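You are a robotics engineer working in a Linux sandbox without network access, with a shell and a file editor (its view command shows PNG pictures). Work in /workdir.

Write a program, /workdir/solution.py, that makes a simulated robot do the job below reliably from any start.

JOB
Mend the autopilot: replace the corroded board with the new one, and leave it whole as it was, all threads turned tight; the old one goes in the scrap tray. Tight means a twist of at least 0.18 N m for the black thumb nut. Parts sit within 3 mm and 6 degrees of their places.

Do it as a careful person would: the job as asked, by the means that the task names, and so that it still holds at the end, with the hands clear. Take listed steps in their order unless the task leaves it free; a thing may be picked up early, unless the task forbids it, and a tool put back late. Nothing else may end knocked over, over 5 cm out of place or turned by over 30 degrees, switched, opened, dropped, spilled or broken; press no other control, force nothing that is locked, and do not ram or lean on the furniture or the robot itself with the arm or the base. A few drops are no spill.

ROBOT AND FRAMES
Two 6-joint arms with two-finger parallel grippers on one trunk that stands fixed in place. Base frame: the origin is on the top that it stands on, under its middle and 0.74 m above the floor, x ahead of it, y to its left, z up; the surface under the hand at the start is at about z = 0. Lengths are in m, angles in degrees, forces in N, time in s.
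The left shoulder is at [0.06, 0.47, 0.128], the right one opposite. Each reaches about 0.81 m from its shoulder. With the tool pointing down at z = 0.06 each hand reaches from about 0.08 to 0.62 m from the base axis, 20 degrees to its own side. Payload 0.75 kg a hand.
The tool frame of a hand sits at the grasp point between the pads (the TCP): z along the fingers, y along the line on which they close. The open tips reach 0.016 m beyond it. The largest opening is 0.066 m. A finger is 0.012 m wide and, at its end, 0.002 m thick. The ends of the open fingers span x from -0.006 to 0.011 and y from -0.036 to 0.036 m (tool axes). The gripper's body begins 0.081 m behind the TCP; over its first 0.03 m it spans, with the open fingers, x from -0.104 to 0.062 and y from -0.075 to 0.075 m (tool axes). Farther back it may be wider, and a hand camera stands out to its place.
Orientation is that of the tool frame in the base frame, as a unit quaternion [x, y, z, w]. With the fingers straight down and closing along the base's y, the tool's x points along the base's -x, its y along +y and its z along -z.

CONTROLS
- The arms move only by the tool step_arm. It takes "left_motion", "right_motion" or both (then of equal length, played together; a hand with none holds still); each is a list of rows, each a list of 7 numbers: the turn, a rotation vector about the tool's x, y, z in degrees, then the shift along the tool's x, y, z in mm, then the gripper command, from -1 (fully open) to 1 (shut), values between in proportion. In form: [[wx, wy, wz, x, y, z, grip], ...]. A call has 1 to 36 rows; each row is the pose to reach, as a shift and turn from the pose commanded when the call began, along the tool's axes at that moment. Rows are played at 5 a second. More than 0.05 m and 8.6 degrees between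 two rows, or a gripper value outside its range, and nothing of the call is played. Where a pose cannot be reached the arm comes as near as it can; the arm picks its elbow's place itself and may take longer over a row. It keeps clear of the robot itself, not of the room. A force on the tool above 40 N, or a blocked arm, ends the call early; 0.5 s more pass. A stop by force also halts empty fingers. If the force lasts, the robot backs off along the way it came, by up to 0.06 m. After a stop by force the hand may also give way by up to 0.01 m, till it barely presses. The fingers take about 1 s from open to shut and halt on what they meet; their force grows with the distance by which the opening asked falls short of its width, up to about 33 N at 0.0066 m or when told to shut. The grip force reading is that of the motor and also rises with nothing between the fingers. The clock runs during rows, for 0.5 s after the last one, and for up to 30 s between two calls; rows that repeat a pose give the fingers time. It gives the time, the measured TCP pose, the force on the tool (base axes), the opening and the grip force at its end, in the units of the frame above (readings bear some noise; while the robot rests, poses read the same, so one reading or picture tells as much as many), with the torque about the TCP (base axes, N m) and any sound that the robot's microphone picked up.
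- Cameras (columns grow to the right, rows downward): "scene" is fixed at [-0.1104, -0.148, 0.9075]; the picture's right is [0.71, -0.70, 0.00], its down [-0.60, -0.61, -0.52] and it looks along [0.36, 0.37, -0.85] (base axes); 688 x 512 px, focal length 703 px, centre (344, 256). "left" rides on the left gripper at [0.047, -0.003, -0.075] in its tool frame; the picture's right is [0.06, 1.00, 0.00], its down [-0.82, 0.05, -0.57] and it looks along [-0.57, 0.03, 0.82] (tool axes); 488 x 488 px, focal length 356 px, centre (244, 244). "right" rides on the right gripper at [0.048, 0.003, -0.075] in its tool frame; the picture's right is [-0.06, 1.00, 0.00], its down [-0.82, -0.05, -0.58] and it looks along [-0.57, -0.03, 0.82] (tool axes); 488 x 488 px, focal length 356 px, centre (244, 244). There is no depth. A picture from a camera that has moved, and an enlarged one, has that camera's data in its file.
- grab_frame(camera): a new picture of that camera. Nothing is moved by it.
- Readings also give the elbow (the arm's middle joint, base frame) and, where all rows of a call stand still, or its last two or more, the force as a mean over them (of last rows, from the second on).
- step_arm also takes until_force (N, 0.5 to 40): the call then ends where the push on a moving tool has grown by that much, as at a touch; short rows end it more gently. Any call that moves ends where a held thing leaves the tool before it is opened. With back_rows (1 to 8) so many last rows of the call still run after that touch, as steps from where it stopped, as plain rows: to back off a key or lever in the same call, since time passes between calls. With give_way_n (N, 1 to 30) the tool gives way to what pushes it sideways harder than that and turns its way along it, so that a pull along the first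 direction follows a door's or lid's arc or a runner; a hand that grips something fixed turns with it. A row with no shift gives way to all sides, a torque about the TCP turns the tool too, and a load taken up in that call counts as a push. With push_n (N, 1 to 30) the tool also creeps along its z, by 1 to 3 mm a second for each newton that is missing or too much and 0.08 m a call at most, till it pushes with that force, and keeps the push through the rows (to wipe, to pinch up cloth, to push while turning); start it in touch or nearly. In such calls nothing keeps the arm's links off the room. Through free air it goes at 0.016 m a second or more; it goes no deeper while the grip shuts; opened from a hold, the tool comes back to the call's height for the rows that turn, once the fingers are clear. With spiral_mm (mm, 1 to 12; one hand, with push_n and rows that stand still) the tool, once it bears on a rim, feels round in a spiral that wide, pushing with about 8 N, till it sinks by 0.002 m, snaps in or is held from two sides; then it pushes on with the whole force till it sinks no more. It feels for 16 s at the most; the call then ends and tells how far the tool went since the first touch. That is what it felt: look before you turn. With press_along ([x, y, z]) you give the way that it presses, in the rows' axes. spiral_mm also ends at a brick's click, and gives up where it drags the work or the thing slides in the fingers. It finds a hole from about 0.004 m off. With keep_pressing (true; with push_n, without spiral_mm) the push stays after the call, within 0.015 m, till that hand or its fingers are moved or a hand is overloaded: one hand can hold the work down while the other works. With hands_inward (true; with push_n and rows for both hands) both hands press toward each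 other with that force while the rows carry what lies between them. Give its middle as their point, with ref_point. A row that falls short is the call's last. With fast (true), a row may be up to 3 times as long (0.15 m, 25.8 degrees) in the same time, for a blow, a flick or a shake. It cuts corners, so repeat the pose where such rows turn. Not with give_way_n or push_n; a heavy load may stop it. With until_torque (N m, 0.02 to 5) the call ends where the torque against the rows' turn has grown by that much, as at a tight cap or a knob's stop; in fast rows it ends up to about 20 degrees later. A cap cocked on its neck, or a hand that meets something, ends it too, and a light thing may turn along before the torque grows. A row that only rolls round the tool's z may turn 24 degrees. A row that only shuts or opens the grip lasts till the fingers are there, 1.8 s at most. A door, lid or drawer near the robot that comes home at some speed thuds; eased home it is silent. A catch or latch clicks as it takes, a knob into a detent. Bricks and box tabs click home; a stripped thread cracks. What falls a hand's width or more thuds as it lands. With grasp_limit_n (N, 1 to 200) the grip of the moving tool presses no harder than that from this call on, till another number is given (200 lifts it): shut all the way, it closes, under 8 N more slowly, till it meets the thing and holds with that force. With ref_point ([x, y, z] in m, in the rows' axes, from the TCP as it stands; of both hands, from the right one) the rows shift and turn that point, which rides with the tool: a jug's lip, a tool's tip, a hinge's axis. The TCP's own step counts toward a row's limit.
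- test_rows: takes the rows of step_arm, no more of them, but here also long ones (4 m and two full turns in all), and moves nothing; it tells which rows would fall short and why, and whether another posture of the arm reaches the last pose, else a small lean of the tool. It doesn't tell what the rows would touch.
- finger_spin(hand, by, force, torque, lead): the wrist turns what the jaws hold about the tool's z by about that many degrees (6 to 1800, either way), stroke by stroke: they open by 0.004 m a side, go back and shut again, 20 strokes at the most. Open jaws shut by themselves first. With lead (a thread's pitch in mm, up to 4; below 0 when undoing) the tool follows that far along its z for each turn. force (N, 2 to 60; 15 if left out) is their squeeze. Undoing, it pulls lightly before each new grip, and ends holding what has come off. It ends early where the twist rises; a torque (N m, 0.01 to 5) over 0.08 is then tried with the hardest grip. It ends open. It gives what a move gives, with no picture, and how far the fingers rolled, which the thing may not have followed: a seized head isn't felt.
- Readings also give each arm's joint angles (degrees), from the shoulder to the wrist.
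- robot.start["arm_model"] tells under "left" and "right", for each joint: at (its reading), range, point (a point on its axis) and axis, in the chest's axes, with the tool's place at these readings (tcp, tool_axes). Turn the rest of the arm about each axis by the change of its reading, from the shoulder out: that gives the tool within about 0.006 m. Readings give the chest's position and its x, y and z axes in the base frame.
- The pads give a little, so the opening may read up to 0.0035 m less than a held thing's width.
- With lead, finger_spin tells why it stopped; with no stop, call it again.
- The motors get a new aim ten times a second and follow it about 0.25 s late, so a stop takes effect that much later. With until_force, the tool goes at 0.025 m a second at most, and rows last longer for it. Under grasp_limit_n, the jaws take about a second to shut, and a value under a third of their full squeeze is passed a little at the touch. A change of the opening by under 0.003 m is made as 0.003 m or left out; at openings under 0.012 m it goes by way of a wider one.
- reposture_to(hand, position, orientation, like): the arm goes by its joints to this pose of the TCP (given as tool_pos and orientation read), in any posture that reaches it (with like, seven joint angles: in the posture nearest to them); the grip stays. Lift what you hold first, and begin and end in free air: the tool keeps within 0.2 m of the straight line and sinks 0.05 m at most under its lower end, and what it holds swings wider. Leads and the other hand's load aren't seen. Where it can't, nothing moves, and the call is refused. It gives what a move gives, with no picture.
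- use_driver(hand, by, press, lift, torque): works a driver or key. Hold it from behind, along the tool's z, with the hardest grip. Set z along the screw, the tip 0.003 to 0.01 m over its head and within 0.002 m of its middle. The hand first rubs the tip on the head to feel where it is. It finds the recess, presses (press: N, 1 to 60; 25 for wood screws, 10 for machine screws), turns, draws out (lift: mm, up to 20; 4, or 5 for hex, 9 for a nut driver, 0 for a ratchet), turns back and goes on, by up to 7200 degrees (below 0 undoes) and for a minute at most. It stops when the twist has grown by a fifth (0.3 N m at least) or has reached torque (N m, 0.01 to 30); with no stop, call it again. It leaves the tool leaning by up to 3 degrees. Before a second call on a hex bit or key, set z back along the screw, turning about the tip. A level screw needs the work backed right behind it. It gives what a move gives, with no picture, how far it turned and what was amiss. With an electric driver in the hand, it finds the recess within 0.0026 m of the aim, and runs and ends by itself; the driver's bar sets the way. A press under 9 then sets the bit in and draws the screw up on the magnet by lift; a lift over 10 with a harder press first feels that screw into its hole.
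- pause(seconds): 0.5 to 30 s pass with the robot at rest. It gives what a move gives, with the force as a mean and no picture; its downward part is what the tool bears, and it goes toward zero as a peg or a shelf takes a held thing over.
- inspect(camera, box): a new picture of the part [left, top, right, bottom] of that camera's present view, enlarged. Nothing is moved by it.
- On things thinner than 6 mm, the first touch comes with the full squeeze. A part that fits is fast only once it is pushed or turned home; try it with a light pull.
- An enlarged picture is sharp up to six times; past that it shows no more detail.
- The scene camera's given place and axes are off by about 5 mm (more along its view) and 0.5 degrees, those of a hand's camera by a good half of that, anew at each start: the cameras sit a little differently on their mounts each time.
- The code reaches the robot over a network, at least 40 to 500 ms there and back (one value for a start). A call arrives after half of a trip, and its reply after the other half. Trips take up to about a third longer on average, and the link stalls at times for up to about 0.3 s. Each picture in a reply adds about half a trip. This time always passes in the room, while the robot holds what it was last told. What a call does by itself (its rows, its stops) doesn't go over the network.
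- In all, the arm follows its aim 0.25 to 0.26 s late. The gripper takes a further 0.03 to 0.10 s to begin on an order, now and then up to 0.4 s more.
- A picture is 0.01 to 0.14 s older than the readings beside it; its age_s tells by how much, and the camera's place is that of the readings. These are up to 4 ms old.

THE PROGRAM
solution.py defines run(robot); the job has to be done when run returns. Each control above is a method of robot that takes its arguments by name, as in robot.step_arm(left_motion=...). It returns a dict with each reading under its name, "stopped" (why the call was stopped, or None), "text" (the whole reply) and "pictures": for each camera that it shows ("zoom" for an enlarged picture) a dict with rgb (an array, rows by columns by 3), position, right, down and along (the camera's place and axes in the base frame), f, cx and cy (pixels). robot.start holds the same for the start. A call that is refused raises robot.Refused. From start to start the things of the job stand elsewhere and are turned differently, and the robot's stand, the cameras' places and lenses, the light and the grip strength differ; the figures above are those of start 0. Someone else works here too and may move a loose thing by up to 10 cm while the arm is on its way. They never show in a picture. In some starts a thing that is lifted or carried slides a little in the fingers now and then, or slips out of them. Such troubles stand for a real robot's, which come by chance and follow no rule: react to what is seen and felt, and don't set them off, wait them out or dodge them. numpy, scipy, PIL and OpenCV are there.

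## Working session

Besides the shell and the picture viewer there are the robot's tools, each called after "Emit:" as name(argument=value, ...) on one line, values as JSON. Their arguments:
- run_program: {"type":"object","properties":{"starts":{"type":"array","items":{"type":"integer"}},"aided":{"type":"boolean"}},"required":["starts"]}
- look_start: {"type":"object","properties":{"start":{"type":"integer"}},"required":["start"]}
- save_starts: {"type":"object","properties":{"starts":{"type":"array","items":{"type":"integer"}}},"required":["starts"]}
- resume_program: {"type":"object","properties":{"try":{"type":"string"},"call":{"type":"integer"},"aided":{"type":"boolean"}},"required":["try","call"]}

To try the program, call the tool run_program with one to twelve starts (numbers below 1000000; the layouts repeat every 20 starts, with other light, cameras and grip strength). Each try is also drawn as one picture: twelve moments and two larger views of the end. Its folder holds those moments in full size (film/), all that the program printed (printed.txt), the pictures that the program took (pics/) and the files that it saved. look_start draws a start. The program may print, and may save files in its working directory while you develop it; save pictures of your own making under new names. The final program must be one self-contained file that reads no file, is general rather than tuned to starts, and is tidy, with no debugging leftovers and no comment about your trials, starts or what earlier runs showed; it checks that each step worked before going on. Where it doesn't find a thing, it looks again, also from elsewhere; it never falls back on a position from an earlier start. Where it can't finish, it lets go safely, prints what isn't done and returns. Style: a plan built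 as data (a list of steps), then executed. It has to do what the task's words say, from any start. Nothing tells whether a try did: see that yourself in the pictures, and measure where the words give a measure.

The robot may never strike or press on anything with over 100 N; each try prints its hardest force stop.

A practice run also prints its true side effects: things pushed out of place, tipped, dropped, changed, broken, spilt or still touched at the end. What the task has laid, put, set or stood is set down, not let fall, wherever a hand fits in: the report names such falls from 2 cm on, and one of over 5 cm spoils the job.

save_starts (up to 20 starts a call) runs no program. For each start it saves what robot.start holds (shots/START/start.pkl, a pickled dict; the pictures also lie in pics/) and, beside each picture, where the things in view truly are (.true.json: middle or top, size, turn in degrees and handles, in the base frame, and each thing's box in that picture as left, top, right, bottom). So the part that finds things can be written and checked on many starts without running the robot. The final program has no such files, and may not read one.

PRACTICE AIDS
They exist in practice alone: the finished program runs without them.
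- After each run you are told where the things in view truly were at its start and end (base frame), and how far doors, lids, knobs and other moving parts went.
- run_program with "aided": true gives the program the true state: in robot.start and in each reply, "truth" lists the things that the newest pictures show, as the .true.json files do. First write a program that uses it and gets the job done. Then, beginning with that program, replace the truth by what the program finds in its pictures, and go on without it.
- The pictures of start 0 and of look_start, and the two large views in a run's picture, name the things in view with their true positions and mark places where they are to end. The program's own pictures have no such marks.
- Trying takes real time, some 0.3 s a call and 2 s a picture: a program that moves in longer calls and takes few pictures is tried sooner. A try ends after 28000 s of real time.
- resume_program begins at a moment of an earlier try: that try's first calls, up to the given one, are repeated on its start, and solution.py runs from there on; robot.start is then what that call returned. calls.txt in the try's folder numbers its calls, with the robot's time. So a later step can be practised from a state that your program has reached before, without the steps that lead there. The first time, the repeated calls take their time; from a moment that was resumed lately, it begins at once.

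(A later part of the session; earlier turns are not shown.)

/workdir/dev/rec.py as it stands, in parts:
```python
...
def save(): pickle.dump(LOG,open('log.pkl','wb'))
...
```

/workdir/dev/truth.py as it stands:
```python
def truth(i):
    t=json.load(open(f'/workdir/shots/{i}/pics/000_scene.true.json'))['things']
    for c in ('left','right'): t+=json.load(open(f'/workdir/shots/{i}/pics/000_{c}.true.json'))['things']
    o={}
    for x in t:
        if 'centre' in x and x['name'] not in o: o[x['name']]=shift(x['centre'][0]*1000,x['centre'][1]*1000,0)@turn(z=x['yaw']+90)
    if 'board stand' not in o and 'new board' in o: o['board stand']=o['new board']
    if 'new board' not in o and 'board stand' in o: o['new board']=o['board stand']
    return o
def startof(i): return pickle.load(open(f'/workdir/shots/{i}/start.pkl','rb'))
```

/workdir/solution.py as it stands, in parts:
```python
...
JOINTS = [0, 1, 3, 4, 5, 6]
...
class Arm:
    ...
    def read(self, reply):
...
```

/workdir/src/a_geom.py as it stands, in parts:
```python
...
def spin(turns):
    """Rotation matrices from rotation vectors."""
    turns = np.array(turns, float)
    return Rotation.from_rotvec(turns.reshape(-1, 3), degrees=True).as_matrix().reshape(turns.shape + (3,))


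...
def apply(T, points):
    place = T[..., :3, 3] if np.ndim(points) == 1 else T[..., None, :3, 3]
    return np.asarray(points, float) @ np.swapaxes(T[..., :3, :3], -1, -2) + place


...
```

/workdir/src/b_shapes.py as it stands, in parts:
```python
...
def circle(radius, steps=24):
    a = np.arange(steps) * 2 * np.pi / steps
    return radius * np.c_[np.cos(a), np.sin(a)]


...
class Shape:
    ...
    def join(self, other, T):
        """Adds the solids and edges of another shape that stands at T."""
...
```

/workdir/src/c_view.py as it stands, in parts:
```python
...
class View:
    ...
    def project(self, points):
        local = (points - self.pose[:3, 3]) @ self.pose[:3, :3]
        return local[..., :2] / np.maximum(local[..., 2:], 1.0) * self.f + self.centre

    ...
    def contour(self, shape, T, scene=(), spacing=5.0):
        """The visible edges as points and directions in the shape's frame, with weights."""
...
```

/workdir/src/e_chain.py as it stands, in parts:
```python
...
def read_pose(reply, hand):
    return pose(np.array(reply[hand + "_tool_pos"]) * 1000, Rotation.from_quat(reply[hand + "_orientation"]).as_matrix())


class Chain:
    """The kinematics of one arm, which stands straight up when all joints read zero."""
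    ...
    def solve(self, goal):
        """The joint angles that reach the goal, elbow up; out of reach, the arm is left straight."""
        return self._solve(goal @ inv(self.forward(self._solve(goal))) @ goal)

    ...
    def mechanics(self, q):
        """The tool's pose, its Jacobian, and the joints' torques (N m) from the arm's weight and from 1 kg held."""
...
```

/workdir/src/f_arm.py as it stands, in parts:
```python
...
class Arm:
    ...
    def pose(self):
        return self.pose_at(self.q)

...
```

View /tmp/m.png

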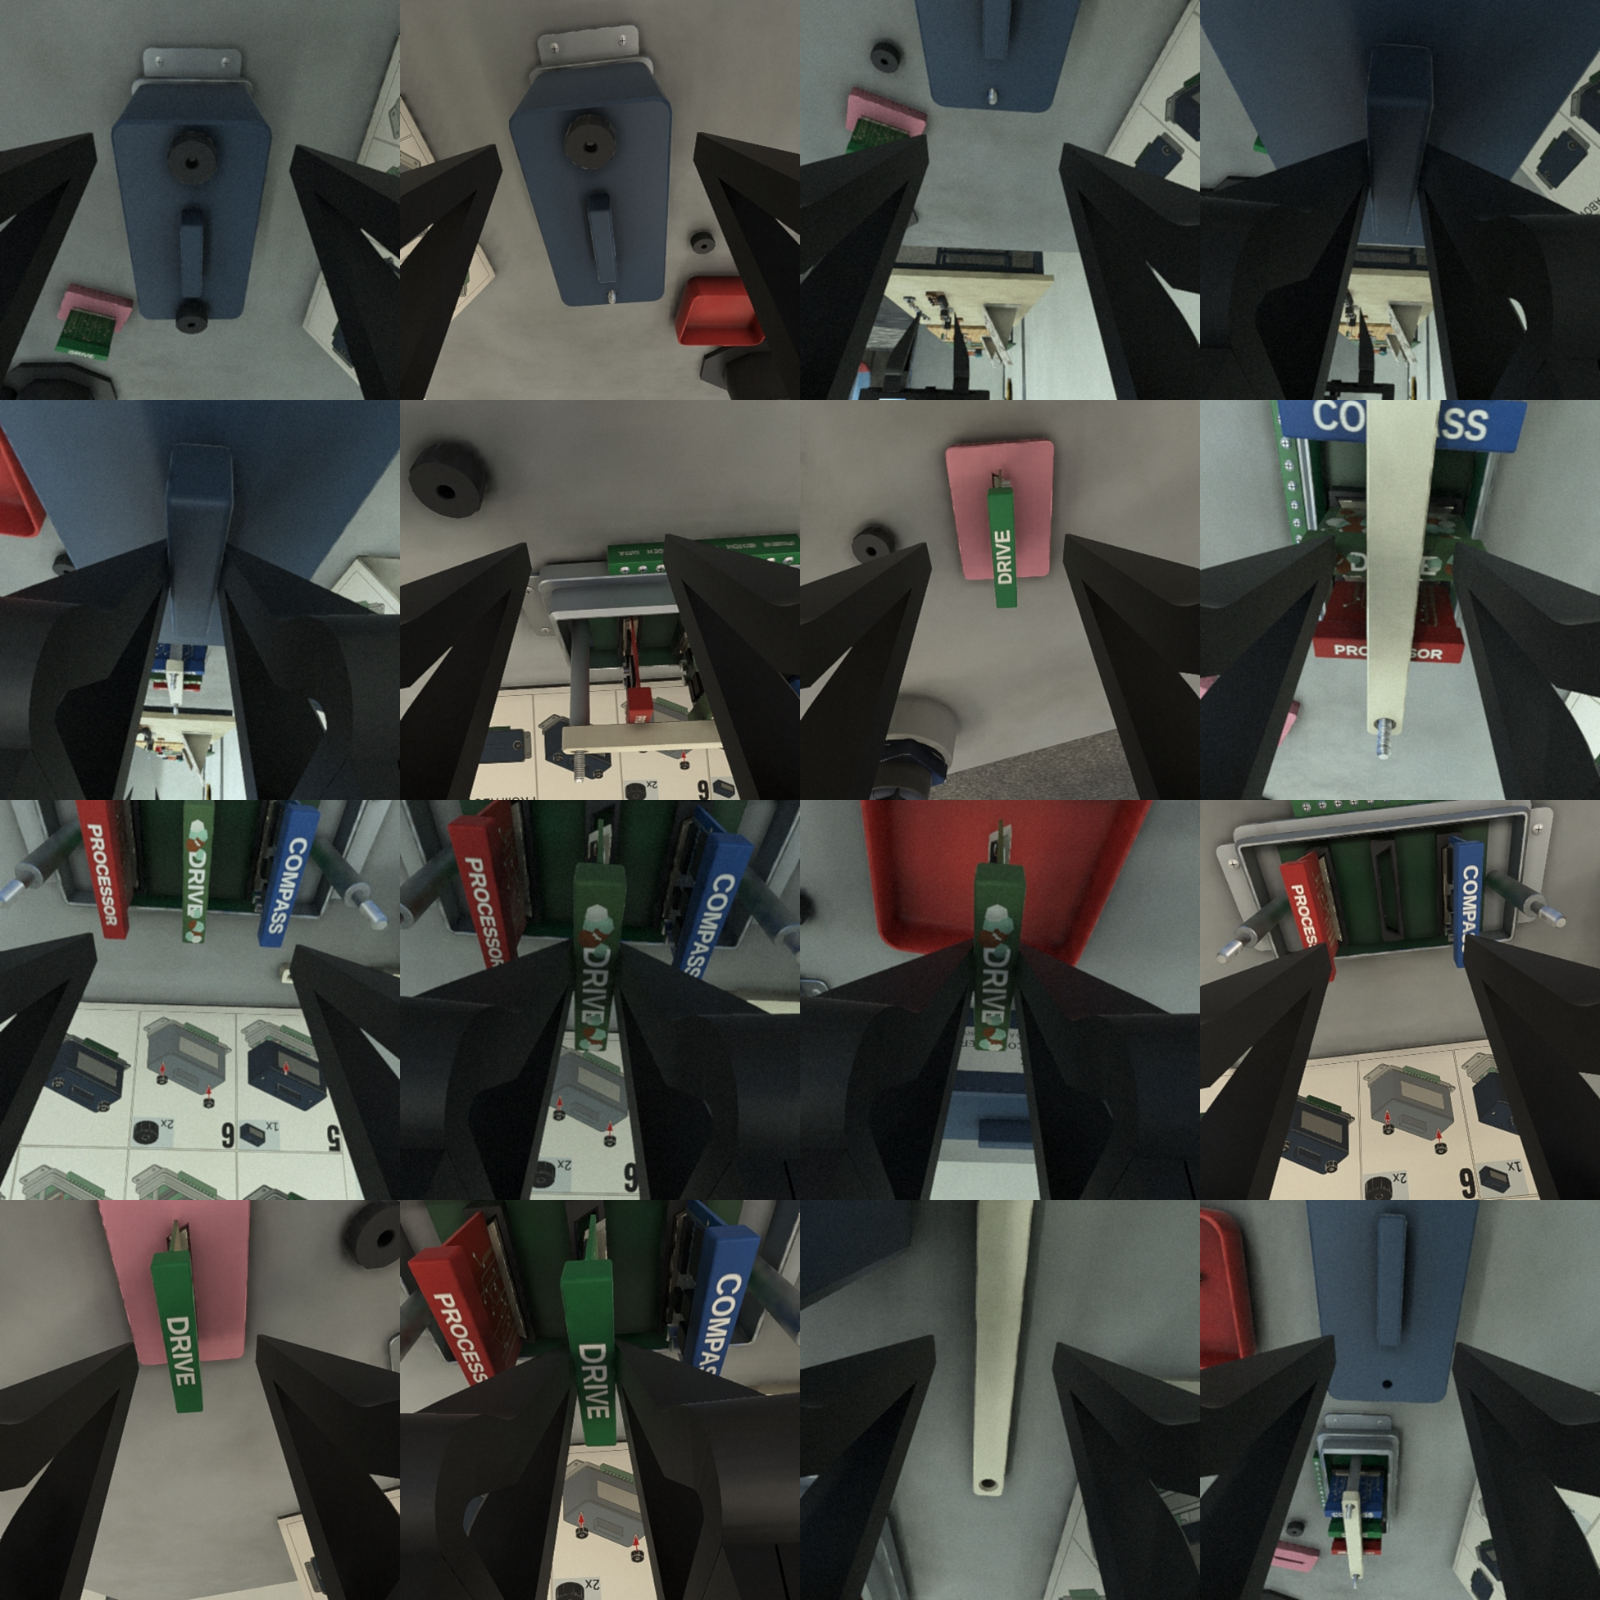

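```bash
cd /workdir; cat > dev/lib.py <<'E'
import sys,os,pickle,json,glob,time
_src=''.join(open(f).read() for f in sorted(glob.glob('/workdir/src/[a-z]_*.py')))
open('/tmp/_all.py','w').write(_src)
exec(compile(_src,'/tmp/_all.py','exec'))
from PIL import Image
np.set_printoptions(precision=2,suppress=True,linewidth=200)
def loadlog(run): return pickle.load(open(glob.glob(f'/workdir/runs/{run}*/log.pkl')[0],'rb'))
exec(open('/workdir/dev/truth.py').read())
def draw(v,scene,S=2,gain=1.0):
    im=cv2.resize(np.clip(v.tone*float(gain),0,255).astype(np.uint8),None,fx=S,fy=S,interpolation=cv2.INTER_CUBIC)
    for i,(s,T) in enumerate(scene):
        p,n,w=v.contour(s,T,[x for j,x in enumerate(scene) if j!=i],spacing=4)
        for u,ww in zip(v.project(apply(T,p)),w):
            cv2.circle(im,tuple(np.round(((u+.5)*S-.5)*16).astype(int)),int(6*S),(255,255,0) if ww>=1 else (255,0,255),-1,cv2.LINE_AA,4)
    return im
def tile(ims,out='/tmp/m.png',cols=2):
    h=max(i.shape[0] for i in ims);w=max(i.shape[1] for i in ims)
    W=np.zeros((h*((len(ims)+cols-1)//cols),w*cols,3),np.uint8)
    for k,i in enumerate(ims): W[h*(k//cols):h*(k//cols)+i.shape[0],w*(k%cols):w*(k%cols)+i.shape[1]]=i
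    Image.fromarray(W).save(out)
E
cat > /tmp/t.py <<'E'
exec(open('/workdir/dev/lib.py').read())
S=loadlog('008')[0][2]
C={h:Chain(S,h) for h in ('left','right')}
print(C['left'].wrist,C['left'].shoulder,C['left'].sense,C['right'].sense, C['left'].points)
for run in ('013','010','014'):
    L=loadlog(run);err=[]
    for n,k,r in L:
        if 'left_tool_pos' in r:
            for h in C:
                q=C[h].solve(read_pose(r,h));err.append(q-np.array(r[h+'_joint angles'])[JOINTS])
    print(run,np.abs(err).max(0),np.std(err,0))
L=loadlog('013')
def seq(h,lo,hi):
    cmd=None;c=C[h]
    for n,k,r in L:
        if n=='step_arm' and lo<=r['time']<=hi:
            T=read_pose(r,h);q=c.solve(T)
            row=k[h+'_motion'][-1]
            cmd=T if cmd is None else cmd@pose(row[3:6],spin(row[:3]))
            _,J,own,held=c.mechanics(q)
            tau=J[:3].T@np.array(r[h+'_ft_force'])*180/np.pi/1000+J[3:].T@np.array(r[h+'_torque'])
            print(r['time'],'dq',c.solve(cmd)-q,'tau',tau,'held',held)
seq('right',621,636);seq('left',694,698);seq('left',742,747)
E
python3 /tmp/t.py
```

```text
[  -0.12   -0.02 -199.75] [ 60.  470.  128.1] -1.0 1.0 [[ 60.   470.    80.1 ]
 [ 60.   470.   128.1 ]
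 [119.52 470.01 428.08]
 [119.49 470.05 628.13]
 [119.52 470.03 728.11]
 [119.52 470.01 832.83]]
013 [0.22 0.16 0.2  0.16 0.19 0.27] [0.09 0.05 0.06 0.07 0.06 0.11]
010 [0.14 0.13 0.14 0.12 0.18 0.18] [0.04 0.05 0.05 0.05 0.06 0.07]
014 [0.11 0.12 0.15 0.13 0.18 0.2 ] [0.04 0.05 0.08 0.05 0.06 0.06]
621.9 dq [0. 0. 0. 0. 0. 0.] tau [-0.04 -1.71 -1.54 -0.28 -0.52 -0.11] held [ 0.    5.18  2.97  0.34  0.05 -0.  ]
623.1 dq [-0.02  0.18 -0.25  0.06  0.22 -0.06] tau [ 0.53 -4.41 -3.93 -0.2  -1.27 -0.09] held [ 0.    5.17  2.97  0.34  0.06 -0.  ]
624.4 dq [-0.05  0.41 -0.1   0.11 -0.01 -0.04] tau [ 0.62 -5.31 -4.46 -0.18 -1.22 -0.08] held [ 0.    5.17  2.97  0.35  0.06 -0.  ]
625.7 dq [ 0.01  0.58  0.17 -0.05 -0.13 -0.02] tau [ 0.67 -6.4  -4.81 -0.19 -0.99 -0.11] held [ 0.    5.18  2.98  0.34  0.07 -0.  ]
626.9 dq [-0.04  0.92  0.11  0.06 -0.1   0.06] tau [ 0.38 -7.75 -5.49 -0.41 -0.88 -0.12] held [ 0.    5.18  2.99  0.34  0.08 -0.  ]
628.2 dq [-0.07  1.09  0.4   0.1  -0.42 -0.03] tau [ 0.38 -8.35 -5.29 -0.42 -0.41 -0.13] held [ 0.    5.18  3.    0.34  0.09 -0.  ]
629.5 dq [-0.06  1.42  0.38  0.05 -0.36  0.01] tau [ 0.81 -9.41 -6.02 -0.33 -0.54 -0.12] held [ 0.    5.18  3.01  0.34  0.1  -0.  ]
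630.8 dq [-0.11  1.62  0.63  0.04 -0.55  0.02] tau [  0.79 -10.13  -6.07  -0.32  -0.19  -0.15] held [ 0.    5.19  3.02  0.34  0.11 -0.  ]
632.1 dq [-0.13  1.86  0.68  0.03 -0.59  0.03] tau [  0.99 -10.27  -5.95  -0.33  -0.17  -0.06] held [ 0.    5.19  3.02  0.34  0.12 -0.  ]
633.4 dq [-0.13  2.02  0.81  0.02 -0.88  0.09] tau [  1.19 -12.82  -6.89  -0.29   0.37  -0.09] held [ 0.    5.18  3.02  0.34  0.12 -0.  ]
635.8 dq [-0.16  1.1  -0.5   0.31  0.62 -0.46] tau [-0.05 -3.94 -1.15 -0.27  0.75 -0.05] held [ 0.    5.18  3.    0.35  0.09 -0.  ]
694.7 dq [0. 0. 0. 0. 0. 0.] tau [-0.44 -1.86 -0.73 -0.16  0.41  0.  ] held [ 0.    5.2   2.94 -0.05  0.    0.  ]
696.0 dq [ 0.02 -0.02  0.21  0.   -0.19  0.01] tau [-0.67 -4.21 -2.23 -0.09  0.09 -0.01] held [ 0.    5.2   2.94 -0.05  0.    0.  ]
697.3 dq [ 0.    0.28  0.56  0.07 -0.62 -0.02] tau [-0.68 -6.49 -3.98 -0.27 -0.    0.01] held [ 0.    5.2   2.94 -0.05  0.01  0.  ]
742.4 dq [0. 0. 0. 0. 0. 0.] tau [-0.4   0.34 -0.22 -0.07 -0.24  0.05] held [ 0.    5.18  3.54 -0.49  0.61  0.  ]
743.7 dq [ 0.01 -0.01  0.65  0.01 -0.47 -0.24] tau [-0.69 -3.21 -2.73  0.14 -0.57  0.11] held [ 0.    5.19  3.54 -0.49  0.61  0.  ]
745.0 dq [ 0.1   0.48  0.72 -0.18 -0.58  0.09] tau [-0.85 -5.59 -3.78  0.18 -0.4   0.05] held [ 0.    5.19  3.55 -0.49  0.62  0.  ]
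746.3 dq [ 0.07  0.94  0.9   0.01 -0.82 -0.23] tau [-1.21 -7.15 -3.74  0.1   0.18  0.07] held [ 0.    5.19  3.56 -0.49  0.63  0.  ]
```

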